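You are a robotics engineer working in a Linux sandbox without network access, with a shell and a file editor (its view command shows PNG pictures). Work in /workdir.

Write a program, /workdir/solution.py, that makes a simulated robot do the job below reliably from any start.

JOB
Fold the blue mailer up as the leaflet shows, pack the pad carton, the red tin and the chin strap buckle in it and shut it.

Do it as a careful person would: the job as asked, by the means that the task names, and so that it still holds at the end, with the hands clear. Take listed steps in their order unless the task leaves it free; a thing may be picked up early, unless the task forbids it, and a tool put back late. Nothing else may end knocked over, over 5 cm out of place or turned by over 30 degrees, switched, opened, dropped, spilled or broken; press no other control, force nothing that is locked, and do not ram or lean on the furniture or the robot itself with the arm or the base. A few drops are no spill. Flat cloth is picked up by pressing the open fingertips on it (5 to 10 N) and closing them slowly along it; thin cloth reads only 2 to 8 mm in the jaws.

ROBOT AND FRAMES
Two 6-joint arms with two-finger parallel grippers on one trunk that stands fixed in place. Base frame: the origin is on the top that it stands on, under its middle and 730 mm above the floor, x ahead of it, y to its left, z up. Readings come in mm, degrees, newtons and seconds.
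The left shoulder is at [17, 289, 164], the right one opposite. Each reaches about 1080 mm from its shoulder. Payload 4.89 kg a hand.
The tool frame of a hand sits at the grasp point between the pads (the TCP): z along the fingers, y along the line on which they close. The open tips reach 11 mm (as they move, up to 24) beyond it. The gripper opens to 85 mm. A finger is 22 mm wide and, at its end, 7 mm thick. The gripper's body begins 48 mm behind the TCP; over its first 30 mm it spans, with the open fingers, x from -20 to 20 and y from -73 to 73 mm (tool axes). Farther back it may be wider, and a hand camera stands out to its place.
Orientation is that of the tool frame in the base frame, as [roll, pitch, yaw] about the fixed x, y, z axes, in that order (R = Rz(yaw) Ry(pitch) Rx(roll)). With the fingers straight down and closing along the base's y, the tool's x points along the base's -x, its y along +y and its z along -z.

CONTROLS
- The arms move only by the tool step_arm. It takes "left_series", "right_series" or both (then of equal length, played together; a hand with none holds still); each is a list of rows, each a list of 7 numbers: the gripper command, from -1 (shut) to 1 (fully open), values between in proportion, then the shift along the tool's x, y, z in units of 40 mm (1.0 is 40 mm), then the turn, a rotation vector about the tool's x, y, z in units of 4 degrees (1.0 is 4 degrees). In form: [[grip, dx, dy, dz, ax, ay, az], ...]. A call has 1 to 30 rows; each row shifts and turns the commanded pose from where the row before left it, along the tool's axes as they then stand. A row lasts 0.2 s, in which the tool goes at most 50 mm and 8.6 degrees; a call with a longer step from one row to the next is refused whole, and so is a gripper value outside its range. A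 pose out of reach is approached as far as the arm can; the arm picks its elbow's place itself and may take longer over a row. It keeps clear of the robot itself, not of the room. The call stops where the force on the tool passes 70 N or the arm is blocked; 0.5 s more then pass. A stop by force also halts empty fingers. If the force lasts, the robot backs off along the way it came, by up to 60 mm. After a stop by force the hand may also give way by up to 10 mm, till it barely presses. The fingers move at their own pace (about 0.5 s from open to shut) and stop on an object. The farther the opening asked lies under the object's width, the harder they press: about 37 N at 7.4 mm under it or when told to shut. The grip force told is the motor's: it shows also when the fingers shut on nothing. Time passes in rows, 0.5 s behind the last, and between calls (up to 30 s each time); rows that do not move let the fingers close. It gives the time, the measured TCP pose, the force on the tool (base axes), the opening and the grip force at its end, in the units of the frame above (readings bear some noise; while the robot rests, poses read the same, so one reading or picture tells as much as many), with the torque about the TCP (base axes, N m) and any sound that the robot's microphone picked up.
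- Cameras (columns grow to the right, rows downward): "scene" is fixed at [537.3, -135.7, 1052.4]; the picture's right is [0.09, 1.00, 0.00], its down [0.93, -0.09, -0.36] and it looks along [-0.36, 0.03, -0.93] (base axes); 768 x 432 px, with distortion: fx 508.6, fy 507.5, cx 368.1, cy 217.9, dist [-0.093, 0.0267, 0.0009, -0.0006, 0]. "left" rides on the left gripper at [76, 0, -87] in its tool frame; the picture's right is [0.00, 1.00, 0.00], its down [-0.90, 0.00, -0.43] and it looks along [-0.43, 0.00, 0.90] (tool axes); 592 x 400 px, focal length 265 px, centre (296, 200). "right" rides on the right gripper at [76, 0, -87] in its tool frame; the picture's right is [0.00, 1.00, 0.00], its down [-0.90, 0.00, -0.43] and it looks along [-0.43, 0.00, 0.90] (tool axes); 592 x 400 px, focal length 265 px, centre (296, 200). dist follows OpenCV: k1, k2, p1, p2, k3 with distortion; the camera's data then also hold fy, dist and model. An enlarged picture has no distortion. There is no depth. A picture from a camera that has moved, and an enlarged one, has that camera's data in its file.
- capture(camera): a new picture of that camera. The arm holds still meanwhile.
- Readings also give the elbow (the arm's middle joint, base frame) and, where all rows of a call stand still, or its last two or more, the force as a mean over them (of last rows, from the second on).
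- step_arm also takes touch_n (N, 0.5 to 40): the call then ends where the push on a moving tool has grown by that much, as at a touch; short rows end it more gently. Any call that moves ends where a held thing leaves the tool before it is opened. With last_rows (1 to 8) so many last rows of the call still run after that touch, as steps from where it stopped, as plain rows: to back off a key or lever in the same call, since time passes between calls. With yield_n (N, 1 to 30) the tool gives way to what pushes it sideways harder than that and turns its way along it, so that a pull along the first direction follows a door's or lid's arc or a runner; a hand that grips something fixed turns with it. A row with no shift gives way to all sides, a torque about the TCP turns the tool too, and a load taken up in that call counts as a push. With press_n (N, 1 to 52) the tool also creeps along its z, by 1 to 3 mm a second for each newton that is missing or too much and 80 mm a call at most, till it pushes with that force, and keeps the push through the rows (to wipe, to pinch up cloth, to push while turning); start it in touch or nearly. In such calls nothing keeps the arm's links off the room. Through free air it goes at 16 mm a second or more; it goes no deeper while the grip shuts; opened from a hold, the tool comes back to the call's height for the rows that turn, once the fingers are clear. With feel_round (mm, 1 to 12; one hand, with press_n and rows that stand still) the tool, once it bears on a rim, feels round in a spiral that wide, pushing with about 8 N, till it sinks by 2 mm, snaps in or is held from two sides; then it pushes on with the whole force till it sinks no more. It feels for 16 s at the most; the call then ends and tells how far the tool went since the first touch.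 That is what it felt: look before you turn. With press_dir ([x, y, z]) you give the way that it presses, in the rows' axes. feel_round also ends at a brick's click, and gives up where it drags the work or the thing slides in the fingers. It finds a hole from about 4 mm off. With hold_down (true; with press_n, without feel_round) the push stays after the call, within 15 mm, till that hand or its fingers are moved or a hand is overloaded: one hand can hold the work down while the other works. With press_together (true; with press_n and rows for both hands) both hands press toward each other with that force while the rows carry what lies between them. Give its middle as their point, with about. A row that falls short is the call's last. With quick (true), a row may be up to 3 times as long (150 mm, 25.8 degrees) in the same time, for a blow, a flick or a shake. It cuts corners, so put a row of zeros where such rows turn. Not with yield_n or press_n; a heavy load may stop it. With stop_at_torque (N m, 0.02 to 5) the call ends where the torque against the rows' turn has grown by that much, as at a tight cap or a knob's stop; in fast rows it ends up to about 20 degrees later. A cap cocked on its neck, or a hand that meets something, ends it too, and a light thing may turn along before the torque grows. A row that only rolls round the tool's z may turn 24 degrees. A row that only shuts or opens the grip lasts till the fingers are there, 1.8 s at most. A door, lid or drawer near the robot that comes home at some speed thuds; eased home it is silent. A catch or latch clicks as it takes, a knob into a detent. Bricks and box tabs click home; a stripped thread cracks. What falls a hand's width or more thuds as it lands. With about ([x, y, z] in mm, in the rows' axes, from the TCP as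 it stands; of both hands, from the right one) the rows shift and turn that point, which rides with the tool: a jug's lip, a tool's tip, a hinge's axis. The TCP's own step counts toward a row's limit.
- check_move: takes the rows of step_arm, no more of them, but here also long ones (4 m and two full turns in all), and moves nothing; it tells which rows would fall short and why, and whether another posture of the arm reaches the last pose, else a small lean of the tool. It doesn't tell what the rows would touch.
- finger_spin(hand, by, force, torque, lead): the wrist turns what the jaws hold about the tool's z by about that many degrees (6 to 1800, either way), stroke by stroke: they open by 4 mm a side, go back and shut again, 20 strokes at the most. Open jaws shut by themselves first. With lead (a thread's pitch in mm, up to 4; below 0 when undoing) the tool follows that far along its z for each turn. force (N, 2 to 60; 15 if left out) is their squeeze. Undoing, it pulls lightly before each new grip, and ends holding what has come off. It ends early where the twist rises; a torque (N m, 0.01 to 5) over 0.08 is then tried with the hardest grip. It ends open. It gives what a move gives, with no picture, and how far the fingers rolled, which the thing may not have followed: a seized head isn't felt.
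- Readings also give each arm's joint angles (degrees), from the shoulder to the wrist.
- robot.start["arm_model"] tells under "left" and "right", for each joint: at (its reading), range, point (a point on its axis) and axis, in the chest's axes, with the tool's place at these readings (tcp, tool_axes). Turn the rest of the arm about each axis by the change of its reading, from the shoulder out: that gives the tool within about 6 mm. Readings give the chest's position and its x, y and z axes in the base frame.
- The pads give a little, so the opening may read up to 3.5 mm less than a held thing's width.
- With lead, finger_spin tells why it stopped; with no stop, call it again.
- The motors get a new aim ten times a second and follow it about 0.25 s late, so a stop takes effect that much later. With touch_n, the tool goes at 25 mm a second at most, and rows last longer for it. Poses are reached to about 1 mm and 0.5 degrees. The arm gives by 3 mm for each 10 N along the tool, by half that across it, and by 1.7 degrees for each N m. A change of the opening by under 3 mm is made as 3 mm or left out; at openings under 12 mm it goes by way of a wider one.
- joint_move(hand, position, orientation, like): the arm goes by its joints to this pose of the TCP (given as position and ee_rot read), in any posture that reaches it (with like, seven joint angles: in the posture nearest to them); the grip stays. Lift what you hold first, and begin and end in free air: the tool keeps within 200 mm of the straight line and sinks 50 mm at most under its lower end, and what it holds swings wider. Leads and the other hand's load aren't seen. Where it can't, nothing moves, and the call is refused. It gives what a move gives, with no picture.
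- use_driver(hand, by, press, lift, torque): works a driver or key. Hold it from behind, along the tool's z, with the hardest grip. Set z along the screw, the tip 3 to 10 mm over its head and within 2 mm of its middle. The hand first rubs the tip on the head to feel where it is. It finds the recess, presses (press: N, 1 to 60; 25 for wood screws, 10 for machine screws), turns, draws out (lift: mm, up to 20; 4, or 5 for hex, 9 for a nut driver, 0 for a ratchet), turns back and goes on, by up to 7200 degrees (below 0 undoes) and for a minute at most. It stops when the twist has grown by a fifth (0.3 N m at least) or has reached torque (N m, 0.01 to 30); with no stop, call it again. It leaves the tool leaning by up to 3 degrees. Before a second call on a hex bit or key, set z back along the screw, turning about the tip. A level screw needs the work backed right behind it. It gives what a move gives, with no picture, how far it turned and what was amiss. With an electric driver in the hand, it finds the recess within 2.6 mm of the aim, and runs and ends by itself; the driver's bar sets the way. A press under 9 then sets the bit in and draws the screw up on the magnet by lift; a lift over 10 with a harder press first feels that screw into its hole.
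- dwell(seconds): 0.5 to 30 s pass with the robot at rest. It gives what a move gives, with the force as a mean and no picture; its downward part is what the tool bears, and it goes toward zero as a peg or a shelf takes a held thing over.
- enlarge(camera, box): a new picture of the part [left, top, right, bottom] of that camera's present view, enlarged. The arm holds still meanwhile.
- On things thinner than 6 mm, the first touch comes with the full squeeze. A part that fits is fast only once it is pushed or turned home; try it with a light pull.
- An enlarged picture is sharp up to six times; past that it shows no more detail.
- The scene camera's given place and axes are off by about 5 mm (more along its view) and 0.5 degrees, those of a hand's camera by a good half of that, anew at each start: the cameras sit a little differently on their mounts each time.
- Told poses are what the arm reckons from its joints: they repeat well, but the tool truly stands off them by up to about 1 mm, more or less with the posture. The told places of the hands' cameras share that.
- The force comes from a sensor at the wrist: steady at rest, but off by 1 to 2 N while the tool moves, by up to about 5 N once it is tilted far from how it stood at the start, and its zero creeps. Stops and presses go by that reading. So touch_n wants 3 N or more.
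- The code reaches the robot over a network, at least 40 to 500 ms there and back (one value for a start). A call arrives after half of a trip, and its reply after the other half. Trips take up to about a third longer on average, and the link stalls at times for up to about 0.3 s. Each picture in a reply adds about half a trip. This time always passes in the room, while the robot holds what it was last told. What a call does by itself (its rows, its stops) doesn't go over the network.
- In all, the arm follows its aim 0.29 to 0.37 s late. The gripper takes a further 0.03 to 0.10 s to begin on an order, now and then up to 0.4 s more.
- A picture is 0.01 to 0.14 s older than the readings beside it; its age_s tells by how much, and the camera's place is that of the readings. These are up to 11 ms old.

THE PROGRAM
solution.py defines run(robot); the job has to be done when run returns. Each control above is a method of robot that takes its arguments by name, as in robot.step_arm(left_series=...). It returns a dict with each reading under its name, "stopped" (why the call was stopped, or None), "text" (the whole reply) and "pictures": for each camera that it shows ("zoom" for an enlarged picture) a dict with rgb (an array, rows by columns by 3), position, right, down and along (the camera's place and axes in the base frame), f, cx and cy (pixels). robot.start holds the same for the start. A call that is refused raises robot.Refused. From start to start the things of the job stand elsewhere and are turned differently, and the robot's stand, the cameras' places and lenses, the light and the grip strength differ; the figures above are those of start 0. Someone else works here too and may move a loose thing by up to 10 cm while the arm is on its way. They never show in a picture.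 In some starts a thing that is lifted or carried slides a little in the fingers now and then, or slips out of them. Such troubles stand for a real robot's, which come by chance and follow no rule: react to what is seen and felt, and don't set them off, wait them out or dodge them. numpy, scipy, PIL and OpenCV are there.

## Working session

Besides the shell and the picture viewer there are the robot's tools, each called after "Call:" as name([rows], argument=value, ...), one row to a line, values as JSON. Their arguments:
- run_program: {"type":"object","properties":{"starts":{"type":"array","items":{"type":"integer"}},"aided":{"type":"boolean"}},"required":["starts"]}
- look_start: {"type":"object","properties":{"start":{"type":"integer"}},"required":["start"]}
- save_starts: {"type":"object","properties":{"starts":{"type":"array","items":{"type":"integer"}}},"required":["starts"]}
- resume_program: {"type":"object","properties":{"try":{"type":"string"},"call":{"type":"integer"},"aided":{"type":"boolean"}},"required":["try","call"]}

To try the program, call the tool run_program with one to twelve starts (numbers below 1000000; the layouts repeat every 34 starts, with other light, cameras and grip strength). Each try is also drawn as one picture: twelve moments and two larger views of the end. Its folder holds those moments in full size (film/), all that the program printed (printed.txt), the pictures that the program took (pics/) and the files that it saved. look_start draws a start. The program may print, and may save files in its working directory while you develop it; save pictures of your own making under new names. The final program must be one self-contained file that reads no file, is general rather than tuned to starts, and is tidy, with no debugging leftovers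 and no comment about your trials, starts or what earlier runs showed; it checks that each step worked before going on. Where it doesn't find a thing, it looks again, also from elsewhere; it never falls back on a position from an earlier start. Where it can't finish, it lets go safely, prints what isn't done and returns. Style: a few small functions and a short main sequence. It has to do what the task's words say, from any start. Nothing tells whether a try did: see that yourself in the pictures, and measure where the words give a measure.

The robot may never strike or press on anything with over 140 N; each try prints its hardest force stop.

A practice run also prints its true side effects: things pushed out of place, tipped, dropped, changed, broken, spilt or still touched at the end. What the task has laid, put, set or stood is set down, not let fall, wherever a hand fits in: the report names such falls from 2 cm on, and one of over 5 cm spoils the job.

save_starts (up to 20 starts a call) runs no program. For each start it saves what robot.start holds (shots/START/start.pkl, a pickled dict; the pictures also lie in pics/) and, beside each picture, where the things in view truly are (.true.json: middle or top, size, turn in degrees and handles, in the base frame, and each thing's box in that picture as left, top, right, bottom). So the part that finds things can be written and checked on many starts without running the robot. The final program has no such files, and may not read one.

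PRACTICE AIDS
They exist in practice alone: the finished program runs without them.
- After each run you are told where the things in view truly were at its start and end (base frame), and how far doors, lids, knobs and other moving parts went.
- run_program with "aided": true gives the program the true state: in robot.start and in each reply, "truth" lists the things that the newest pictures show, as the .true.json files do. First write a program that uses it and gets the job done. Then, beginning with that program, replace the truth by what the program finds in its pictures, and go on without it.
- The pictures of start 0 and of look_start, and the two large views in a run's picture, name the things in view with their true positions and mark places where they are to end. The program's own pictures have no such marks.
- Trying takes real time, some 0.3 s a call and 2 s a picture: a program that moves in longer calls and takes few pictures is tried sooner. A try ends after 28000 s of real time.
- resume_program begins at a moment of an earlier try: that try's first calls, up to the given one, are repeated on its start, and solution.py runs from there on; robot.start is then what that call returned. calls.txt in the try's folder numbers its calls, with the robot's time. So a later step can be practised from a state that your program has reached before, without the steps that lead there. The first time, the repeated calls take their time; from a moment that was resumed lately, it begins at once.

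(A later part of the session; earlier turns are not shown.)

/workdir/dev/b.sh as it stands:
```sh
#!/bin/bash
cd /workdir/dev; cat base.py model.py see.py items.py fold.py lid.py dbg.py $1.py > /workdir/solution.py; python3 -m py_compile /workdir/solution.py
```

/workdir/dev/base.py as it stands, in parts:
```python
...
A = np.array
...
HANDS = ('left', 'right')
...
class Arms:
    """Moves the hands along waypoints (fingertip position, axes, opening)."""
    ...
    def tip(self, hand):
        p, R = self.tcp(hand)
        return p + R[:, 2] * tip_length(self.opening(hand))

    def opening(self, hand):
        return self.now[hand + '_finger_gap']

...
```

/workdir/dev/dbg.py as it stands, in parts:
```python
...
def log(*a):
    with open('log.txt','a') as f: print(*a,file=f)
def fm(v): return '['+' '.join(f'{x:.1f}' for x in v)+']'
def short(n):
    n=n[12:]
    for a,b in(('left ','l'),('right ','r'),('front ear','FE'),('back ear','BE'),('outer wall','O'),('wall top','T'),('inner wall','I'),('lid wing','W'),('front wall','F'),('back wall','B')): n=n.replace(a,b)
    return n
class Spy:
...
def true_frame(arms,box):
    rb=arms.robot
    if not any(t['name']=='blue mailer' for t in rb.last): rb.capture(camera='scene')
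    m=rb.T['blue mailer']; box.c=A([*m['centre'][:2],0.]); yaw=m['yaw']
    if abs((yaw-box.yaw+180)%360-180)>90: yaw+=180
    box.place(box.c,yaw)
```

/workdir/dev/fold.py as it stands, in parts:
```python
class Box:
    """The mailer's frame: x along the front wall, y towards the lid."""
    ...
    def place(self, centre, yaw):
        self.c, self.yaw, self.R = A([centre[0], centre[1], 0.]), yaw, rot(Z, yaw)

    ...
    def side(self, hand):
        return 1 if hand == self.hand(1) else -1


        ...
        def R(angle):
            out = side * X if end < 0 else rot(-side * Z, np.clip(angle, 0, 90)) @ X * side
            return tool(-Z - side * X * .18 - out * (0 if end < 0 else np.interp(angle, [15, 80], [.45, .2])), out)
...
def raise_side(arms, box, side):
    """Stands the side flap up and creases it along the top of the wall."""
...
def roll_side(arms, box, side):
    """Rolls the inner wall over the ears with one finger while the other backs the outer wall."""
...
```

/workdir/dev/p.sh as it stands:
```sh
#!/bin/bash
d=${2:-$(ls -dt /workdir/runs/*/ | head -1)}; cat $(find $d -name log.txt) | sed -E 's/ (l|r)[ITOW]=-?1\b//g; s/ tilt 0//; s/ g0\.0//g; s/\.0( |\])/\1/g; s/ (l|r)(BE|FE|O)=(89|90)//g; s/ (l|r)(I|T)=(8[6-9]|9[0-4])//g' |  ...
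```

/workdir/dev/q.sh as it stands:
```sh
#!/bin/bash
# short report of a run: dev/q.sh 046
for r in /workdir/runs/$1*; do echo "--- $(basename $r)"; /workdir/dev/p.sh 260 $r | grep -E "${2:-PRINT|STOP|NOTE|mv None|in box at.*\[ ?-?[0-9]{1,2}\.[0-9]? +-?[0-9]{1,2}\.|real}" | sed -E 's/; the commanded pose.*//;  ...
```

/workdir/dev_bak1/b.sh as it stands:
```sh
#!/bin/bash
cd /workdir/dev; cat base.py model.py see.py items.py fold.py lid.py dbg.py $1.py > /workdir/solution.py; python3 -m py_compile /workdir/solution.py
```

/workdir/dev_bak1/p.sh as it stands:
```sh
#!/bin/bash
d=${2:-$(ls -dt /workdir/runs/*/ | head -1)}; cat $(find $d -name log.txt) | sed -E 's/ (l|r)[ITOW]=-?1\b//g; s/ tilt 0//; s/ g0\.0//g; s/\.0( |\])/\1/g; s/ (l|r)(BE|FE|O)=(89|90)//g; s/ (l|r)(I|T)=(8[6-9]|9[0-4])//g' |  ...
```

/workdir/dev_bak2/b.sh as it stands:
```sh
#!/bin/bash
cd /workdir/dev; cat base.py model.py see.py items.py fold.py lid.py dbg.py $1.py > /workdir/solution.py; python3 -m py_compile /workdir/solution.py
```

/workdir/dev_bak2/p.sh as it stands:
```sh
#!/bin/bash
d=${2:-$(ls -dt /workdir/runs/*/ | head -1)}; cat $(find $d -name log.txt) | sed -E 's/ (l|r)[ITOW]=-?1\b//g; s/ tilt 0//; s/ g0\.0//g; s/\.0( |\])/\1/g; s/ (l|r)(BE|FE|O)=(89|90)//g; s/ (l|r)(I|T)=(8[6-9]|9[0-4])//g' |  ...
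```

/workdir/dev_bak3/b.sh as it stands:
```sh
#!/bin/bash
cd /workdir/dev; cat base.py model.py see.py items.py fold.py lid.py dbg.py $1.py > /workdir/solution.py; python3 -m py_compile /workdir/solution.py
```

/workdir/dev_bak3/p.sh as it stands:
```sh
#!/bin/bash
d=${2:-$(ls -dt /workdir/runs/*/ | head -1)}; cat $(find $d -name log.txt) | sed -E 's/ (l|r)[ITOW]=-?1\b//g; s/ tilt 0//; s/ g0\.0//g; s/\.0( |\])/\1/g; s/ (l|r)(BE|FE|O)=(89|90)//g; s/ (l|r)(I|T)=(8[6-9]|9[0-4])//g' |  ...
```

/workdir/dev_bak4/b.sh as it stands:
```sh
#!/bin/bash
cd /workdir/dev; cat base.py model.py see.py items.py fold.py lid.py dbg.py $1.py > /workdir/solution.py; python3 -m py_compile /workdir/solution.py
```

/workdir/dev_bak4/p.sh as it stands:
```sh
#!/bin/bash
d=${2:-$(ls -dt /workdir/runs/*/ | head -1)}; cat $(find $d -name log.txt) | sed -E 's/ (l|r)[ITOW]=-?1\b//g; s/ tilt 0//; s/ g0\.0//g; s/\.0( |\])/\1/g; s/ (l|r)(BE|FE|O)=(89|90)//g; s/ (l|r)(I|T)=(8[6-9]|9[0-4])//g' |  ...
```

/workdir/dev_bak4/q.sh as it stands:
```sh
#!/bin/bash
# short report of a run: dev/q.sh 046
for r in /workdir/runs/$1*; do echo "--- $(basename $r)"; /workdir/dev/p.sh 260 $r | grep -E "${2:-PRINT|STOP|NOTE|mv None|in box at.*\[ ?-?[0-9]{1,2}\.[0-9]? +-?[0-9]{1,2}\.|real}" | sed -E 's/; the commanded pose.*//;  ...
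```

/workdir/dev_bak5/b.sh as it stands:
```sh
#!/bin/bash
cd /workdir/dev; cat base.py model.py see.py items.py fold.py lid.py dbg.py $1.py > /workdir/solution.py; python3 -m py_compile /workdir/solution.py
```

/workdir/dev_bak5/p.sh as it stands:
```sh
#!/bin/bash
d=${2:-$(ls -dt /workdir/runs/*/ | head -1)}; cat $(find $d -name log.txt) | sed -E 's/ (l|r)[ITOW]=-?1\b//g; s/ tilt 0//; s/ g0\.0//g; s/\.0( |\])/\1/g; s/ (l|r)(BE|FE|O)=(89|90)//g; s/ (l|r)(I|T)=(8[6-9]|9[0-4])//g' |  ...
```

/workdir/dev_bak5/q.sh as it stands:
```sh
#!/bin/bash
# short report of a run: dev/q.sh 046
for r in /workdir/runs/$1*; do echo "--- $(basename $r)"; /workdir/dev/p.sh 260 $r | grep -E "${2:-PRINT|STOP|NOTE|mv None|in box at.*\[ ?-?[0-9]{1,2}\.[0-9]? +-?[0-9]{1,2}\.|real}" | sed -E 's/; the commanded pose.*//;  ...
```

```bash
cd /workdir; dev/p.sh 230 runs/053_start11 | awk '/== rolling/{c++} c>=1' | grep -v MOVED | head -32; for n in 10 13 15 17 18; do echo -- $n; dev/p.sh 200 runs/053_start$n | awk '/== rolling the right/{c=1} /== rolling the left/{c=0} c' | grep -E "LOOK|pinched|rolled" ; done; dev/q.sh 053 "PRINT|STOP|NOTE|mv None" 150
```

```text
== rolling the right wall in
#155 gripped t=406 l[-27.7 -59.8 34.7] F[0.8 -0.6 -0.1] g2.7 | M[277 -59 2] -70 B=75 F=86 lBE=83 lFE=85 rBE=82 rFE=88
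#161 LOOK r t=423 mv 1.6 0.70/263 err [0.3 1.2] -0.1 | M[278 -60 2] -70 B=74 F=86 lBE=83 lFE=85 rBE=81 rFE=87
#168 LOOK r t=438 mv 0.3 0.66/283 err [0.1 1.1] -0.1 | M[278 -60 2] -70 B=84 F=86 lBE=83 lFE=85 rFE=87
  STOP 176 stopped in row 6 (right hand): the held thing left the tool; the commanded pose is now the measured one
#178 pinched t=473 r[90.6 -0 11.5] F[-0 -0.6 -1.6] g9.2 | M[278 -59 2] -70 tilt 1 B=82 F=87 lBE=83 lFE=85 rI=111 rT=69
#179 rolled t=476 r[90.7 1.1 6.7] F[-0.6 -9.6 41] g9.2 | M[278 -59 2] -70 B=82 F=86 lBE=83 lFE=85 rI=108 rT=72
#184 ridge t=486 r[88.1 -0 67.2] F[-0.9 -4.5 17.4] | M[278 -60 2] -70 F=86 lBE=83 lFE=85 rBE=83 rFE=88 rI=79 rO=51 rT=39
#188 ridge t=493 r[87.6 -21.6 66.8] F[-1.1 -6.1 28.3] | M[278 -60 2] -70 B=84 F=86 lBE=83 lFE=85 rBE=84 rFE=88 rI=79 rO=51 rT=39
#192 ridge t=500 r[87.5 15.4 66.6] F[-1.8 -8 27.6] | M[278 -60 2] -70 B=84 F=86 lBE=83 lFE=85 rBE=84 rFE=88 rI=79 rO=51 rT=39
#200 CHECK r t=515 mv 1.3 0.82/184 err [-0.3 0.5] -0.4 front=86:40/44 back=84:58/68 o=90:0/18 | M[278 -60 2] -70 B=84 rBE=82 rFE=88 rI=66 rT=40
#202 CHECK r t=518 mv 1.2 0.78/200 err [0.3 0.5] -0.4 front=86:38/44 back=84:65/83 o=90:0/18 | M[278 -60 2] -70 B=84 rBE=82 rFE=88 rI=66 rT=40
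#204 LOOK r t=520 mv 1.2 0.64/284 err [-0 0.5] -0.4 | M[278 -60 2] -70 B=84 rBE=82 rFE=88 rI=66 rT=40
#209 gripped t=531 l[-27.5 -58.4 35.5] F[-0.1 -0.1 1.3] g2.7 | M[279 -60 2] -71 B=83 F=85 lBE=83 lFE=85 rBE=82 rFE=88 rI=66
#215 LOOK r t=549 mv None 0.13/223 err [-1 0.5] -0.4 | M[279 -60 2] -70 B=77 F=86 lBE=83 lFE=85 rFE=87 rI=65
#217 LOOK r t=552 mv None 0.13/221 err [-1 0.5] -0.4 | M[279 -60 2] -70 B=77 F=86 lBE=83 lFE=85 rFE=87 rI=65
#219 LOOK r t=555 mv 2 0.46/289 err [0.6 0.4] -0.2 | M[279 -60 2] -70 B=77 F=86 lBE=83 lFE=85 rBE=81 rFE=87 rI=65 rO=50
#226 LOOK r t=570 mv 1 0.47/268 err [0.4 0.7] -0.3 | M[279 -61 2] -70 B=84 F=86 lBE=83 lFE=85 lid=1 rFE=87
  STOP 234 stopped in row 10 (right hand): the held thing left the tool; the commanded pose is now the measured one
#236 pinched t=601 r[89.8 -0 12.2] F[0.3 -2.9 5.4] g9.2 | M[279 -60 2] -70 B=82 F=86 lBE=83 lFE=85 rI=116 rT=63
#237 rolled t=603 r[89.9 0.2 11.8] F[1.7 -10.9 40.4] g9.2 | M[279 -60 2] -70 B=82 F=86 lBE=83 lFE=85 rI=114 rT=66
#242 ridge t=613 r[89.2 0.2 67.4] F[-0.1 -3.8 17.4] | M[279 -61 2] -70 F=85 lBE=83 lFE=85 rBE=83 rFE=88 rI=78 rO=50 rT=40
#246 ridge t=620 r[87.9 -21.4 67] F[-1 -6.7 28.6] | M[279 -61 2] -70 B=83 F=85 lBE=83 lFE=85 rBE=84 rFE=88 rI=79 rO=50 rT=39
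#250 ridge t=627 r[88.7 15.9 66.7] F[-0.7 -7.2 27.7] | M[279 -61 2] -70 B=84 F=86 lBE=83 lFE=85 rBE=83 rFE=88 rI=79 rO=50 rT=39
#258 CHECK r t=642 mv 1 0.82/182 err [0.2 1.1] -0.6 front=86:40/43 back=84:57/67 o=90:0/18 | M[279 -61 2] -70 B=84 rBE=82 rFE=88 rI=69 rT=39
#260 CHECK r t=644 mv 0.8 0.80/192 err [0.3 0.9] -0.6 front=86:39/44 back=84:69/83 o=90:0/18 | M[279 -61 2] -70 B=84 rBE=82 rFE=88 rI=69 rT=39
#262 LOOK r t=646 mv 0.8 0.61/263 err [0.2 0.9] -0.5 | M[279 -61 2] -70 B=84 rBE=82 rFE=88 rI=69 rT=39
#267 gripped t=658 l[-28.3 -58.7 35.9] F[-0.2 -1.5 0.2] g2.7 | M[279 -59 2] -70 tilt 1 B=83 F=85 lBE=83 lFE=85 rBE=82 rFE=88 rI=69
#273 LOOK r t=675 mv None 0.14/222 err [-0.8 -0.1] -0.5 | M[280 -60 2] -70 B=76 F=86 lBE=83 lFE=85 rFE=87 rI=68
#275 LOOK r t=678 mv None 0.13/224 err [-0.8 -0.1] -0.5 | M[280 -60 2] -70 B=76 F=86 lBE=83 lFE=85 rFE=87 rI=68
#277 LOOK r t=680 mv 3 0.43/274 err [0.9 0.9] -0.1 | M[280 -60 2] -70 B=76 F=86 lBE=83 lFE=85 rBE=81 rFE=87 rI=68 rO=50
#284 LOOK r t=696 mv 1.1 0.46/268 err [1 0] -0.2 | M[280 -60 2] -70 B=83 F=86 lBE=83 lFE=85 lid=1 rFE=87 rI=68
-- 10
#146 LOOK r t=352 mv 1.9 0.73/259 err [0.8 1] 0.4 | M[327 -60 2] -72 B=73 F=86 lBE=83 lFE=84 rBE=83 rFE=83 rO=28
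#153 LOOK r t=365 mv 0.9 0.73/274 err [0.5 0.6] 0.2 | M[327 -60 2] -72 B=82 F=86 lBE=83 lFE=84 rBE=83 rFE=83
#162 pinched t=397 r[86.6 2.4 22.7] F[-13.2 -3.4 29.5] g40.8 | M[328 -60 2] -72 B=85 F=86 lBE=83 lFE=84 rI=25 rO=88 rT=95
#163 rolled t=399 r[86.2 2.8 20.8] F[-14.7 -6.1 40.1] g40.3 | M[328 -60 2] -72 B=85 F=86 lBE=83 lFE=84 rI=46 rT=98
#188 LOOK r t=441 mv 0.3 0.67/273 err [0.8 0.5] 0.2 | M[327 -60 2] -72 B=82 F=85 lBE=83 rBE=80 rFE=84 rI=35 rO=47 rT=58
#199 LOOK r t=468 mv None 0.12/219 err [-1.2 0.5] 0.2 | M[329 -60 2] -72 B=75 F=86 lBE=83 lFE=84 rFE=83 rI=34 rO=50
#201 LOOK r t=470 mv None 0.13/211 err [-1.2 0.5] 0.2 | M[329 -60 2] -72 B=75 F=86 lBE=83 lFE=84 rFE=83 rI=34 rO=50
#203 LOOK r t=472 mv 3.1 0.49/280 err [1.4 0] 0.4 | M[329 -60 2] -72 B=75 F=86 lBE=83 lFE=84 rBE=81 rFE=83 rI=34 rO=50
#210 LOOK r t=486 mv 1.5 0.46/277 err [0.6 1] 0.1 | M[329 -61 2] -72 B=83 F=86 lBE=83 lFE=84 lid=1 rFE=83 rI=34
#220 pinched t=513 r[90.2 -0.3 11.5] F[-1.2 -1.4 1.9] g9.1 | M[329 -60 2] -72 B=82 F=86 lBE=83 lFE=84 lid=1 rI=110 rT=70
#221 rolled t=515 r[90.3 1 6.8] F[1.1 -9.1 35.8] g9.1 | M[329 -60 2] -72 B=83 F=86 lBE=83 lFE=84 lid=1 rI=100 rT=81
-- 13
#146 LOOK r t=357 mv 2 0.74/258 err [-0.2 -0.5] 0.4 | M[322 -63 2] -72 B=74 F=86 lBE=82 lFE=85 rBE=82 rFE=83
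#153 LOOK r t=371 mv 0.2 0.71/273 err [-0.3 -0.3] 0.4 | M[322 -63 2] -72 B=85 F=86 lBE=82 lFE=85 rFE=83
#162 pinched t=399 r[90.3 0.5 13.6] F[-3 -0.1 9.1] g9.2 | M[322 -63 2] -72 B=85 F=86 lBE=82 lFE=85 rI=109 rT=71
#163 rolled t=401 r[90 1.9 2.3] F[-1.4 -5 38.8] g9.2 | M[322 -63 2] -72 B=87 F=86 lBE=82 lFE=85 rI=97 rT=83
-- 15
#146 LOOK r t=395 mv 1.6 0.73/259 err [-1.3 -0.8] -0 | M[327 -61 2] -72 B=75 F=86 lBE=82 lFE=84 rBE=84 rFE=84
#153 LOOK r t=411 mv 0.4 0.72/271 err [-1 0.1] -0.1 | M[327 -62 2] -72 B=84 F=86 lBE=82 lFE=84 rFE=84
#162 pinched t=441 r[90.3 -0.1 14.1] F[-1.3 -1.4 8.6] g9.2 | M[327 -62 2] -72 B=85 F=86 lBE=82 lFE=84 rI=110 rT=71
#163 rolled t=444 r[90 1.5 2.6] F[3 -5.5 36.6] g9.2 | M[327 -62 2] -72 B=87 F=86 lBE=82 lFE=84 rI=96 rT=84
-- 17
#179 LOOK r t=430 mv 1.7 0.75/260 err [-0.6 -1.3] 0.1 | M[321 -63 2] -73 B=74 F=86 lBE=83 lFE=84 rBE=82 rFE=83
#186 LOOK r t=444 mv 0.2 0.74/278 err [-0.5 -0.4] 0.1 | M[321 -64 2] -73 B=85 F=86 lBE=83 lFE=84 rBE=82 rFE=83
#195 pinched t=470 r[89.8 0.4 13] F[-3.2 -3.9 10] g9.2 | M[321 -64 2] -73 B=85 F=86 lBE=83 lFE=84 rI=110 rT=70
#196 rolled t=472 r[89.5 2.1 2.9] F[-2.4 -4.7 35.4] g9.2 | M[321 -64 2] -73 B=87 F=86 lBE=83 lFE=84 rI=96 rT=84
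-- 18
#178 LOOK r t=474 mv 2.1 0.76/264 err [1 0.1] -0.3 | M[278 -63 2] -71 B=73 F=86 lBE=84 lFE=84 rBE=83 rFE=83
#185 LOOK r t=489 mv 0.6 0.74/277 err [1.4 -0.3] 0.7 | M[278 -63 2] -72 B=84 F=85 lBE=84 lFE=84 rFE=83
#194 pinched t=517 r[89.7 0.2 13.6] F[-2.7 0.1 5.9] g9.2 | M[279 -63 2] -71 B=84 F=86 lBE=84 lFE=84 rI=109 rT=71
#195 rolled t=520 r[89.8 1.8 4.9] F[-1.5 -5.5 33.5] g9.2 | M[279 -63 2] -71 B=87 F=86 lBE=84 lFE=84 rI=95 rT=85
--- 053_start10
  STOP 218 stopped in row 6 (right hand): the held thing left the tool
PRINT The mailer is folded, packed and shut.
--- 053_start11
  STOP 176 stopped in row 6 (right hand): the held thing left the tool
  STOP 234 stopped in row 10 (right hand): the held thing left the tool
PRINT Stopped: the fold does not show. Not done: rolling the right wall in, rolling the left wall in, packing the pad carton, packing the red tin, pac
--- 053_start13
  STOP 194 stopped in row 4 (left hand): the held thing left the tool
PRINT The mailer is folded, packed and shut.
--- 053_start15
PRINT The mailer is folded, packed and shut.
--- 053_start17
  STOP 307 stopped in row 26 (left hand): the held thing left the tool
PRINT The mailer is folded, packed and shut.
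--- 053_start18
  STOP 272 stopped in row 10 (left hand): the held thing left the tool
  STOP 447 stopped in row 22 (right hand): the held thing left the tool
PRINT The mailer is folded, packed and shut.
```

```bash
cd /workdir; for r in runs/052*; do echo -- $r; dev/p.sh 200 $r | awk '/== rolling/{c++} /== packing/{c=9} c==1||c==2' | grep -E "STOP|pinched|rolled" | sed -E 's/M\[[^]]*\] -?[0-9]+//; s/ (l|r)(BE|FE)=[0-9]+//g; s/; the comm.*//; s/ t=[0-9]+//; s/stopped in //'; done | head -70; for n in 10 13 15 17 18; do echo -- $n; dev/p.sh 200 runs/053_start$n | awk '/== rolling the left/{c=1} /== pack/{c=0} c' | grep -E "STOP|pinched|rolled"| sed -E 's/M\[[^]]*\] -?[0-9]+//; s/ (l|r)(BE|FE)=[0-9]+//g; s/; the comm.*//; s/ t=[0-9]+//; s/stopped in //' ; done
```

```text
-- runs/052_start22
  STOP 178 row 6 (left hand): the held thing left the tool
#180 pinched l[-90.4 0.4 14] F[-0 -0.1 7.3] g9.1 |  B=86 F=86 lI=110 lT=70
#181 rolled l[-90.2 0.8 4.6] F[-5 -1.5 32.7] g9.1 |  B=87 F=86 lI=98 lT=83
#213 pinched r[90.5 0.9 15.9] F[0.2 -1.5 15.9] g9.1 |  F=88 rI=110 rT=70
#214 rolled r[90.5 1.7 13] F[1.9 -6.2 40.4] g9.1 |  F=88 rI=96 rT=84
-- runs/052_start23
#195 pinched l[-90 0.2 13.5] F[0.6 -0.2 6.4] g9.1 |  B=85 F=86 lI=109 lT=71
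#196 rolled l[-90.3 0.5 9.5] F[-7.6 -1.9 37.6] g9.1 |  B=87 F=86 lI=98 lT=82
  STOP 227 row 4 (right hand): the held thing left the tool
#229 pinched r[90.8 0.3 15.9] F[-0.5 -2.4 10.9] g9.4 |  F=88 rI=106 rT=74
#230 rolled r[90.6 1.9 7.9] F[0.9 -6 33.4] g9.1 |  B=89 F=88 rI=97 rT=84
-- runs/052_start24
#193 pinched l[-90.5 1.2 11.6] F[-4.7 -1.5 4.7] g9.3 |  B=87 F=86 lI=100 lT=80
#194 rolled l[-89.7 1.9 2] F[-13.4 -3.7 40.5] g9.3 |  B=88 F=86 lI=98 lT=82
#226 pinched r[91.9 0.4 13.5] F[6.1 -1.8 11.4] g9.3 |  F=88 rI=108 rT=72
#227 rolled r[91.4 2 2.2] F[6.8 -7.3 40.4] g9.3 |  F=88 rI=96 rT=84
-- runs/052_start33
  STOP 178 row 5 (left hand): the held thing left the tool
#180 pinched l[-90.8 -0.4 16.1] F[-2.9 -0 7.8] g9.2 |  B=85 F=86 lI=110 lT=70
#181 rolled l[-90.5 -0 11.5] F[-8.9 -4.2 38.2] g9.2 |  B=87 F=86 lI=97 lT=84
  STOP 212 row 4 (right hand): the held thing left the tool
#214 pinched r[90.7 0.9 17] F[2 -2.6 12.3] g9.2 |  F=88 rI=105 rT=75
#215 rolled r[90.8 1.9 11.2] F[1.5 -5.6 36.4] g9.2 |  F=88 rI=97 rT=84
-- runs/052_start4
#163 pinched l[-89.9 0.8 13.5] F[0.2 -0.5 4.7] g9.1 |  B=85 F=86 lI=110 lT=70
#164 rolled l[-89.7 1.2 9.8] F[-8.8 -4.3 38.6] g9.1 |  B=87 F=86 lI=98 lT=83
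#196 pinched r[90.7 0.4 15.4] F[-0.5 -2.5 16.9] g9.1 |  F=88 rI=105 rT=75
#197 rolled r[90.8 2.1 8.3] F[-0.9 -4.3 34.7] g9.1 |  F=88 rI=96 rT=84
-- runs/052_start68
#179 pinched l[-90.4 1.2 13.9] F[-2.3 1.6 8] g9.2 |  B=85 F=86 lI=111 lT=69
#180 rolled l[-90 1.3 11.9] F[-9.6 -4.4 40.4] g9.2 |  B=87 F=86 lI=98 lT=83
#212 pinched r[90.7 0.1 14.7] F[1.5 -1 11] g9.2 |  F=88 rI=102 rT=78
#213 rolled r[90.3 0.3 13.8] F[2.6 -8 40.7] g9.2 |  F=88 rI=97 rT=84
-- runs/052_start70
#179 pinched l[-89.9 0.9 13.8] F[-0.9 0.6 7.2] g9.1 |  B=84 F=86 lI=110 lT=70
#180 rolled l[-89.8 1.6 7.1] F[-9.7 -2 35.2] g9.1 |  B=86 F=86 lI=99 lT=82
#212 pinched r[90.3 1.3 14] F[0.4 0.7 7.5] g9.1 |  F=88 lT=85 rI=105 rT=75
#213 rolled r[89.9 2.2 9.7] F[1.1 -6.7 39.2] g9.1 |  F=88 lT=85 rI=97 rT=83
-- runs/052_start73
  STOP 194 row 5 (left hand): the held thing left the tool
#196 pinched l[-89.5 0.7 14] F[-0.1 -1.5 2.9] g9.2 |  B=85 F=86 lI=109 lT=71
#197 rolled l[-89.5 0.7 11.4] F[-10.2 -2.8 38.3] g9.6 |  B=86 F=86 lI=98 lT=82
  STOP 228 row 4 (right hand): the held thing left the tool
#230 pinched r[89.9 0.7 14.8] F[-2.3 -0.6 9.1] g9.2 |  F=88 rI=107 rT=73
#231 rolled r[89.7 2.2 2.5] F[1 -1.3 30.9] g9.2 |  B=89 F=88 rI=96 rT=84
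-- runs/052_start74
#179 pinched l[-90.4 0.3 14.4] F[-1.6 -2.3 12.8] g9.2 |  B=85 F=86 lI=110 lT=70
#180 rolled l[-89.9 1.2 7.5] F[-8.1 -4.8 34.9] g9.2 |  B=87 F=86 lI=98 lT=82
  STOP 211 row 5 (right hand): the held thing left the tool
#213 pinched r[90.7 0.4 16.3] F[-0 -3.3 14.3] g9.2 |  F=88 lT=85 rI=111 rT=69
#214 rolled r[90.3 0.4 14.8] F[1.6 -10.3 41.5] g9.2 |  F=88 lT=85 rI=99 rT=82
-- runs/052_start9
#178 pinched l[-90.1 0.9 14.6] F[-2.6 0.2 14] g9.4 |  B=85 F=86 lI=109 lT=71
#179 rolled l[-90.3 1.1 13] F[-7.8 -3.1 39.7] g9.4 |  B=87 F=86 lI=98 lT=83
#211 pinched r[91.3 -0.4 10.4] F[0.3 -2.1 5.5] g9.4 |  F=88 rI=99 rT=82
#212 rolled r[91.2 1 4.2] F[0.6 -6.2 34.5] g9.4 |  B=89 F=88 rI=96 rT=84
-- 10
#253 pinched l[-90.7 0.2 15.5] F[-2.2 -1 11.7] g9.1 |  B=88 F=88 lI=106 lT=74
#254 rolled l[-90.1 0.1 13.7] F[-8.8 -4.4 40.7] g9.1 |  B=89 F=88 lI=98 lT=83
-- 13
  STOP 194 row 4 (left hand): the held thing left the tool
#196 pinched l[-87.4 0.5 17.6] F[7.8 -2.5 9.6] g18.1 |  F=88 lT=78
#197 rolled l[-90.2 1.3 3] F[-7.1 -1.1 30.9] g9.2 |  F=88 lI=106 lT=75
-- 15
#195 pinched l[-90.2 0.1 15] F[-3.2 -1.3 12.5] g9.2 |  F=88 lI=107 lT=73
#196 rolled l[-89.8 0.6 11] F[-9.3 -3.5 37.9] g9.2 |  F=88 lI=97 lT=83
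-- 17
#228 pinched l[-90.4 0.9 13.5] F[-2.2 -1.9 12.5] g9.2 |  B=88 F=88 lI=103 lT=78 rT=85
#229 rolled l[-90.2 1.9 2.5] F[-9.1 -2 34.2] g9.2 |  B=89 F=88 lI=98 lT=83 rT=85
-- 18
#227 pinched l[-85.2 0.2 17.1] F[8.3 -2.6 15.4] g21.6 |  F=88 lI=78
#228 rolled l[-85.2 0.3 15.5] F[2.2 -4.7 40.2] g22.1 |  B=88 F=88 lI=79
  STOP 272 row 10 (left hand): the held thing left the tool
#274 pinched l[-90.5 0.3 11.7] F[1 0.3 1.5] g9.2 |  tilt 1 F=89 lI=99 lT=81
#275 rolled l[-90.3 0.7 8.5] F[-9.3 -0.8 39.1] g9.2 |  F=88 lI=97 lT=83
```

```bash
cd /workdir; cat dev/e11.py dev/e12.py; sed -n '168,180p' runs/053_start11/calls.txt | cut -c1-150; for n in 10 18 13; do echo; dev/p.sh 200 runs/053_start$n | awk '/== rolling/{c=1} /== pack/{c=0} c' | grep -E "LOOK|pinched|HEARD" | cut -c1-75| head -9; done
```

```text
def run(robot):
    robot=Spy(robot); arms=Arms(robot); box=Box(); box.place((0,0),-72); true_frame(arms,box); box.edge=400 if box.c[0]>300 else 350
    hand=min(HANDS,key=lambda h:-arms.tip(h)[2]); side=box.side(hand); arms.gap={h:0 for h in HANDS}
    roll_side(arms,box,side)
    press_ridge(arms,box,side,0,18)
def run(robot):
    arms=Arms(robot); b=Box(); b.edge=350; b.standing=np.zeros((1,4))
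    arms.move({hand: [above(arms.here(hand), 380), (A([430, SIGN[hand] * 250 - 40, 380]), DOWN, 85)] for hand in HANDS})
    for hand,azs in(('left',(-20,-55,-90)),('right',(0,55))):
      arms.go(hand,grip((300,SIGN[hand]*280,150,180,0),0))
      for az in azs:
        for gap in(0,60):
          s=''
          for tilt in(25,35,45,-25,-35,-45,-55):
            P=lambda r,z=0:A([*(SHOULDER[hand][:2]+r*A([cos(az),sin(az)])),z,az+180*(tilt<0),tilt])
            aim=dict(arms.aim); g=dict(arms.gap); rs=list(range(170,70,-5))
            way=swing(hand,A([300,SIGN[hand]*280,150,180,0]),P(200,60)); way=[way[int(i)] for i in np.linspace(0,len(way)-1,8)[1:]]+[P(r) for r in rs]
            steps=[(t-R[:,2]*tip_length(gap),R,gap) for t,R,_ in map(grip,way)]
            rows=arms.rows(hand,steps); arms.aim,arms.gap=aim,g
            r=robot.check_move(**{hand+'_series':rows}); m=re.findall(r'row (\d+)[^;]*?: ([^;]*);',r['text']); m=[(int(a),w) for a,w in m if int(a)>7]
            mine=min([x for x in rs if slack(hand,P(x),b)>0],default=0)
            s+=f" | {tilt}: {rs[m[0][0]-8] if m else None} {m[0][1][-12:] if m else ''} ({mine})"
          log(hand,az,gap,s)
    log(r['text'])
168 438.6 s capture
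169 443.2 s step_arm
170 444.7 s step_arm
171 450.4 s step_arm
172 452.1 s step_arm
173 455.5 s step_arm
174 459.2 s step_arm
175 463.5 s step_arm
176 465.3 s step_arm
177 467.2 s step_arm
178 473.1 s step_arm
179 475.6 s step_arm
180 479.4 s step_arm

#146 LOOK r t=352 mv 1.9 0.73/259 err [0.8 1] 0.4 | M[327 -60 2] -72 B=73 F
#153 LOOK r t=365 mv 0.9 0.73/274 err [0.5 0.6] 0.2 | M[327 -60 2] -72 B=82
#162 pinched t=397 r[86.6 2.4 22.7] F[-13.2 -3.4 29.5] g40.8 | M[328 -60 2]
#188 LOOK r t=441 mv 0.3 0.67/273 err [0.8 0.5] 0.2 | M[327 -60 2] -72 B=82
#199 LOOK r t=468 mv None 0.12/219 err [-1.2 0.5] 0.2 | M[329 -60 2] -72 B=
#201 LOOK r t=470 mv None 0.13/211 err [-1.2 0.5] 0.2 | M[329 -60 2] -72 B=
#203 LOOK r t=472 mv 3.1 0.49/280 err [1.4 0] 0.4 | M[329 -60 2] -72 B=75 F
#210 LOOK r t=486 mv 1.5 0.46/277 err [0.6 1] 0.1 | M[329 -61 2] -72 B=83 F
#220 pinched t=513 r[90.2 -0.3 11.5] F[-1.2 -1.4 1.9] g9.1 | M[329 -60 2] -

#178 LOOK r t=474 mv 2.1 0.76/264 err [1 0.1] -0.3 | M[278 -63 2] -71 B=73 
#185 LOOK r t=489 mv 0.6 0.74/277 err [1.4 -0.3] 0.7 | M[278 -63 2] -72 B=8
#194 pinched t=517 r[89.7 0.2 13.6] F[-2.7 0.1 5.9] g9.2 | M[279 -63 2] -71
  HEARD 195 click, click
#218 LOOK l t=573 mv 2 0.83/242 err [0.4 -0.2] 0.6 | M[280 -64 2] -72 B=88 
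#227 pinched t=601 l[-85.2 0.2 17.1] F[8.3 -2.6 15.4] g21.6 | M[281 -63 2] 
#253 LOOK l t=648 mv 1.8 0.56/210 err [0.4 0.2] -0.4 | M[281 -63 2] -71 B=8
#264 LOOK l t=679 mv 2.9 0.48/208 err [0.4 0.2] 0.2 | M[283 -63 2] -72 B=88
  HEARD 272 click, click

#146 LOOK r t=357 mv 2 0.74/258 err [-0.2 -0.5] 0.4 | M[322 -63 2] -72 B=74
#153 LOOK r t=371 mv 0.2 0.71/273 err [-0.3 -0.3] 0.4 | M[322 -63 2] -72 B=
#162 pinched t=399 r[90.3 0.5 13.6] F[-3 -0.1 9.1] g9.2 | M[322 -63 2] -72 
  HEARD 163 click, click
#186 LOOK l t=449 mv 2.5 0.83/210 err [0.5 -0.9] 0.1 | M[324 -63 2] -72 B=8
#196 pinched t=476 l[-87.4 0.5 17.6] F[7.8 -2.5 9.6] g18.1 | M[325 -62 2] -
  HEARD 201 click, click
```

```bash
cd /workdir; ls runs/053_start10/pics | grep png | sed -n '20,60p' | tr '\n' ' '; ls runs/053_start10 runs/053_start10/film; sed -n '153,164p' runs/053_start10/calls.txt | tr '\n' ';'; sed -n '218,229p' runs/053_start18/calls.txt | tr '\n' ';'
```

```text
181_right.png 189_right.png 223_right.png 225_right.png 227_right.png 239_right.png 241_right.png 243_right.png 251_right.png 277_right.png 287_left.png 312_left.png 319_right.png 336_right.png 341_left.png 350_left.png 357_left.png 373_left.png 378_left.png 387_left.png 392_left.png 402_left.png 407_left.png 420_left.png 429_left.png 443_left.png 451_right.png 467_right.png 476_right.png 490_right.png 500_left.png 506_right.png 523_right.png runs/053_start10:
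calls.txt
film
film.png
log.txt
pics
printed.txt
solution.py
truth.txt

runs/053_start10/film:
00_0s.png
01_45s.png
02_88s.png
03_128s.png
04_188s.png
05_264s.png
06_327s.png
07_457s.png
08_630s.png
09_783s.png
10_918s.png
11_1066s.png
153 365.2 s capture;154 369.5 s step_arm;155 370.8 s step_arm;156 376.3 s step_arm;157 377.7 s step_arm;158 380.8 s step_arm;159 384.2 s step_arm;160 388.3 s step_arm;161 391.0 s step_arm;162 396.6 s step_arm;163 398.9 s step_arm;164 407.2 s step_arm;218 573.0 s capture;219 577.6 s step_arm;220 578.9 s step_arm;221 584.6 s step_arm;222 586.4 s step_arm;223 589.7 s step_arm;224 593.4 s step_arm;225 597.1 s step_arm;226 600.0 s step_arm;227 601.1 s step_arm;228 603.6 s step_arm;229 606.5 s step_arm;
```

```bash
cd /workdir; cat > dev/e13.py <<'E'
def run(robot):
    robot=Spy(robot); arms=Arms(robot); box=Box(); box.place((0,0),-72); true_frame(arms,box); box.edge=400 if box.c[0]>300 else 350
    hand=min(HANDS,key=lambda h:-arms.tip(h)[2]); side=box.side(hand); arms.gap={h:0 for h in HANDS}; arms.gap[hand]=85
    go=arms.go
    def slow(h,*way,**k):
        last=None
        for w in way:
            r=go(h,w,**k)
            t=box.R.T@(arms.tip(h)-box.c); P={short(p['name']):p['now'] for p in robot.last if 'now' in p and p['name'].startswith('blue')}; s='lr'[side>0]
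            log(robot.n,fm(t),'F',fm(box.R.T@A(arms.now[h+'_contact_force'])),'g',arms.opening(h),*[f'{k}={P.get(k,-99):.0f}' for k in('B','F',s+'FE',s+'BE',s+'O',s+'T',s+'I')])
        return r
    arms.go=lambda h,*w,**k:(go if 'press_n' in k else slow)(h,*w,**k)
    raise_side(arms,box,side)
    roll_side(arms,box,side)
E
dev/b.sh e13
```

```text
(no output)
```

Call:
resume_program(try="053_start10", call=153, aided=true)

```text
start 10: the program ran to its end; ended at 429 s after 41 calls; force stops 0; side effects: spares box front is still touched; spares box right inner is still touched; picture: runs/054_start10/film.png
truly, at the start (base frame, mm): blue mailer middle [255.0, -20.0, 2.0], turned 103.0 degrees; pad carton middle [239.0, -368.0, 9.0], turned 171.0 degrees; chin strap buckle middle [186.0, 249.0, 8.0], turned -175.0 degrees; vice screw bar middle [430.0, 428.0, 216.0], turned to -0.0 degrees (shut 0.0, open 200.0); blue mailer left front ear middle [366.0, -113.0, 2.0], turned to -0.0 degrees (shut 90.0, open 0.0); blue mailer left inner wall middle [299.0, -209.0, 2.0], turned to 0.0 degrees (shut 90.0, open 0.0); sanding block middle [760.0, 628.0, 185.0], turned -6.0 degrees; blue mailer left wall top middle [291.0, -176.0, 2.0], turned to 0.0 degrees (shut 90.0, open 0.0); blue mailer left outer wall middle [283.0, -142.0, 2.0], turned to -0.0 degrees (shut 90.0, open 0.0)
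truly, at the end (base frame, mm): blue mailer middle [327.0, -60.0, 2.0], turned -72.0 degrees; pad carton middle [239.0, -368.0, 9.0], turned 171.0 degrees; blue mailer inside top [331.0, -58.0, 3.0], turned -72.0 degrees; red tin middle [-3.0, 134.0, 9.0], turned 167.0 degrees; chin strap buckle middle [186.0, 249.0, 8.0], turned -175.0 degrees; blue mailer right inner wall middle [357.0, -150.0, 84.0], turned to 11.8 degrees (shut 90.0, open 0.0); blue mailer front wall middle [271.0, -78.0, 33.0], turned to 85.6 degrees (shut 90.0, open 0.0); blue mailer right wall top middle [365.0, -174.0, 60.0], turned to 64.1 degrees (shut 90.0, open 0.0); blue mailer left front ear middle [266.0, 18.0, 33.0], turned to 83.5 degrees (shut 90.0, open 0.0); blue mailer right lid wing middle [428.0, -137.0, 119.0], turned to 0.8 degrees (shut 90.0, open 0.0); blue mailer right outer wall middle [361.0, -162.0, 30.0], turned to 62.3 degrees (shut 90.0, open 0.0); blue mailer right front ear middle [324.0, -158.0, 34.0], turned to 85.3 degrees (shut 90.0, open 0.0); blue mailer left back ear middle [332.0, 40.0, 35.0], turned to 82.8 degrees (shut 90.0, open 0.0); blue mailer lid middle [395.0, -37.0, 119.0], turned to -0.0 degrees (shut 90.0, open 0.0); blue mailer left outer wall middle [288.0, 59.0, 2.0], turned to 0.2 degrees (shut 90.0, open 0.0); blue mailer back wall middle [385.0, -41.0, 33.0], turned to 82.7 degrees (shut 90.0, open 0.0)
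truly, parts that move: vice screw bar turns from 0 (shut) to 200 (open) degrees: -0 at the start, -0 to -0 on the way, -0 at the end; blue mailer left front ear turns from 90 (shut) to 0 (open) degrees: -0 at the start, -23.1 to 143.6 on the way, 83.5 at the end; blue mailer left inner wall turns from 90 (shut) to 0 (open) degrees: 0 at the start, 0 to 0.8 on the way, 0.5 at the end; blue mailer left wall top turns from 90 (shut) to 0 (open) degrees: 0 at the start, -0.7 to 0 on the way, -0.5 at the end; blue mailer left outer wall turns from 90 (shut) to 0 (open) degrees: -0 at the start, -0 to 0.2 on the way, 0.2 at the end; blue mailer right inner wall turns from 90 (shut) to 0 (open) degrees: 0 at the start, 0 to 28.5 on the way, 11.8 at the end; blue mailer front wall turns from 90 (shut) to 0 (open) degrees: 0 at the start, 0 to 144.8 on the way, 85.6 at the end; blue mailer back wall turns from 90 (shut) to 0 (open) degrees: -0 at the start, -0 to 147 on the way, 82.7 at the end
```

Call:
resume_program(try="053_start18", call=218, aided=true)

```text
start 18: the program ran to its end; ended at 638 s after 41 calls; force stops 0; side effects: spares box front is still touched; picture: runs/055_start18/film.png
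truly, at the start (base frame, mm): blue mailer middle [242.0, -80.0, 2.0], turned 99.0 degrees; pad carton middle [261.0, -421.0, 9.0], turned -144.0 degrees; blue mailer inside top [238.0, -81.0, 3.0], turned 99.0 degrees; red tin middle [81.0, 88.0, 9.0], turned 111.0 degrees; chin strap buckle middle [117.0, 250.0, 8.0], turned 59.0 degrees; blue mailer front wall middle [328.0, -66.0, 2.0], turned to 0.0 degrees (shut 90.0, open 0.0); blue mailer right front ear middle [309.0, 47.0, 2.0], turned to -0.0 degrees (shut 90.0, open 0.0); blue mailer left front ear middle [346.0, -180.0, 2.0], turned to -0.0 degrees (shut 90.0, open 0.0); blue mailer left inner wall middle [274.0, -272.0, 2.0], turned to 0.0 degrees (shut 90.0, open 0.0); blue mailer left wall top middle [268.0, -238.0, 2.0], turned to 0.0 degrees (shut 90.0, open 0.0); blue mailer right outer wall middle [221.0, 43.0, 2.0], turned to -0.0 degrees (shut 90.0, open 0.0); vice screw bar middle [380.0, 428.0, 216.0], turned to -0.0 degrees (shut 0.0, open 200.0); blue mailer right wall top middle [216.0, 77.0, 2.0], turned to 0.0 degrees (shut 90.0, open 0.0)
truly, at the end (base frame, mm): blue mailer middle [281.0, -63.0, 2.0], turned -71.0 degrees; pad carton middle [261.0, -421.0, 9.0], turned -144.0 degrees; blue mailer inside top [284.0, -62.0, 4.0], turned -71.0 degrees; red tin middle [39.0, 179.0, 9.0], turned 77.0 degrees; chin strap buckle middle [117.0, 250.0, 8.0], turned 59.0 degrees; blue mailer left wall top middle [251.0, 22.0, 66.0], turned to 83.9 degrees (shut 90.0, open 0.0); blue mailer front wall middle [226.0, -81.0, 33.0], turned to 88.7 degrees (shut 90.0, open 0.0); blue mailer left lid wing middle [302.0, 55.0, 122.0], turned to -0.5 degrees (shut 90.0, open 0.0); blue mailer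 left inner wall middle [253.0, 19.0, 35.0], turned to 95.4 degrees (shut 90.0, open 0.0); blue mailer left outer wall middle [250.0, 26.0, 34.0], turned to 89.6 degrees (shut 90.0, open 0.0); blue mailer left back ear middle [282.0, 33.0, 34.0], turned to 89.5 degrees (shut 90.0, open 0.0); blue mailer left front ear middle [221.0, 12.0, 33.0], turned to 89.5 degrees (shut 90.0, open 0.0); blue mailer right inner wall middle [308.0, -145.0, 35.0], turned to 93.5 degrees (shut 90.0, open 0.0); blue mailer right wall top middle [308.0, -149.0, 66.0], turned to 85.8 degrees (shut 90.0, open 0.0); blue mailer right outer wall middle [310.0, -152.0, 34.0], turned to 89.6 degrees (shut 90.0, open 0.0); blue mailer lid middle [335.0, -45.0, 121.0], turned to -1.1 degrees (shut 90.0, open 0.0)
truly, parts that move: blue mailer front wall turns from 90 (shut) to 0 (open) degrees: 0 at the start, 0 to 145.6 on the way, 88.7 at the end; blue mailer right front ear turns from 90 (shut) to 0 (open) degrees: -0 at the start, -25.3 to 143.5 on the way, 89.5 at the end; blue mailer left front ear turns from 90 (shut) to 0 (open) degrees: -0 at the start, -25.3 to 144.8 on the way, 89.5 at the end; blue mailer left inner wall turns from 90 (shut) to 0 (open) degrees: 0 at the start, 0 to 109.7 on the way, 95.4 at the end; blue mailer left wall top turns from 90 (shut) to 0 (open) degrees: 0 at the start, -0.8 to 99.6 on the way, 83.9 at the end; blue mailer right outer wall turns from 90 (shut) to 0 (open) degrees: -0 at the start, -0 to 91.4 on the way, 89.6 at the end; vice screw bar turns from 0 (shut) to 200 (open) degrees: -0 at the start, -0 to -0 on the way, -0 at the end; blue mailer right wall top turns from 90 (shut) to 0 (open) degrees: 0 at the start, 0 to 90.4 on the way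, 85.8 at the end
```

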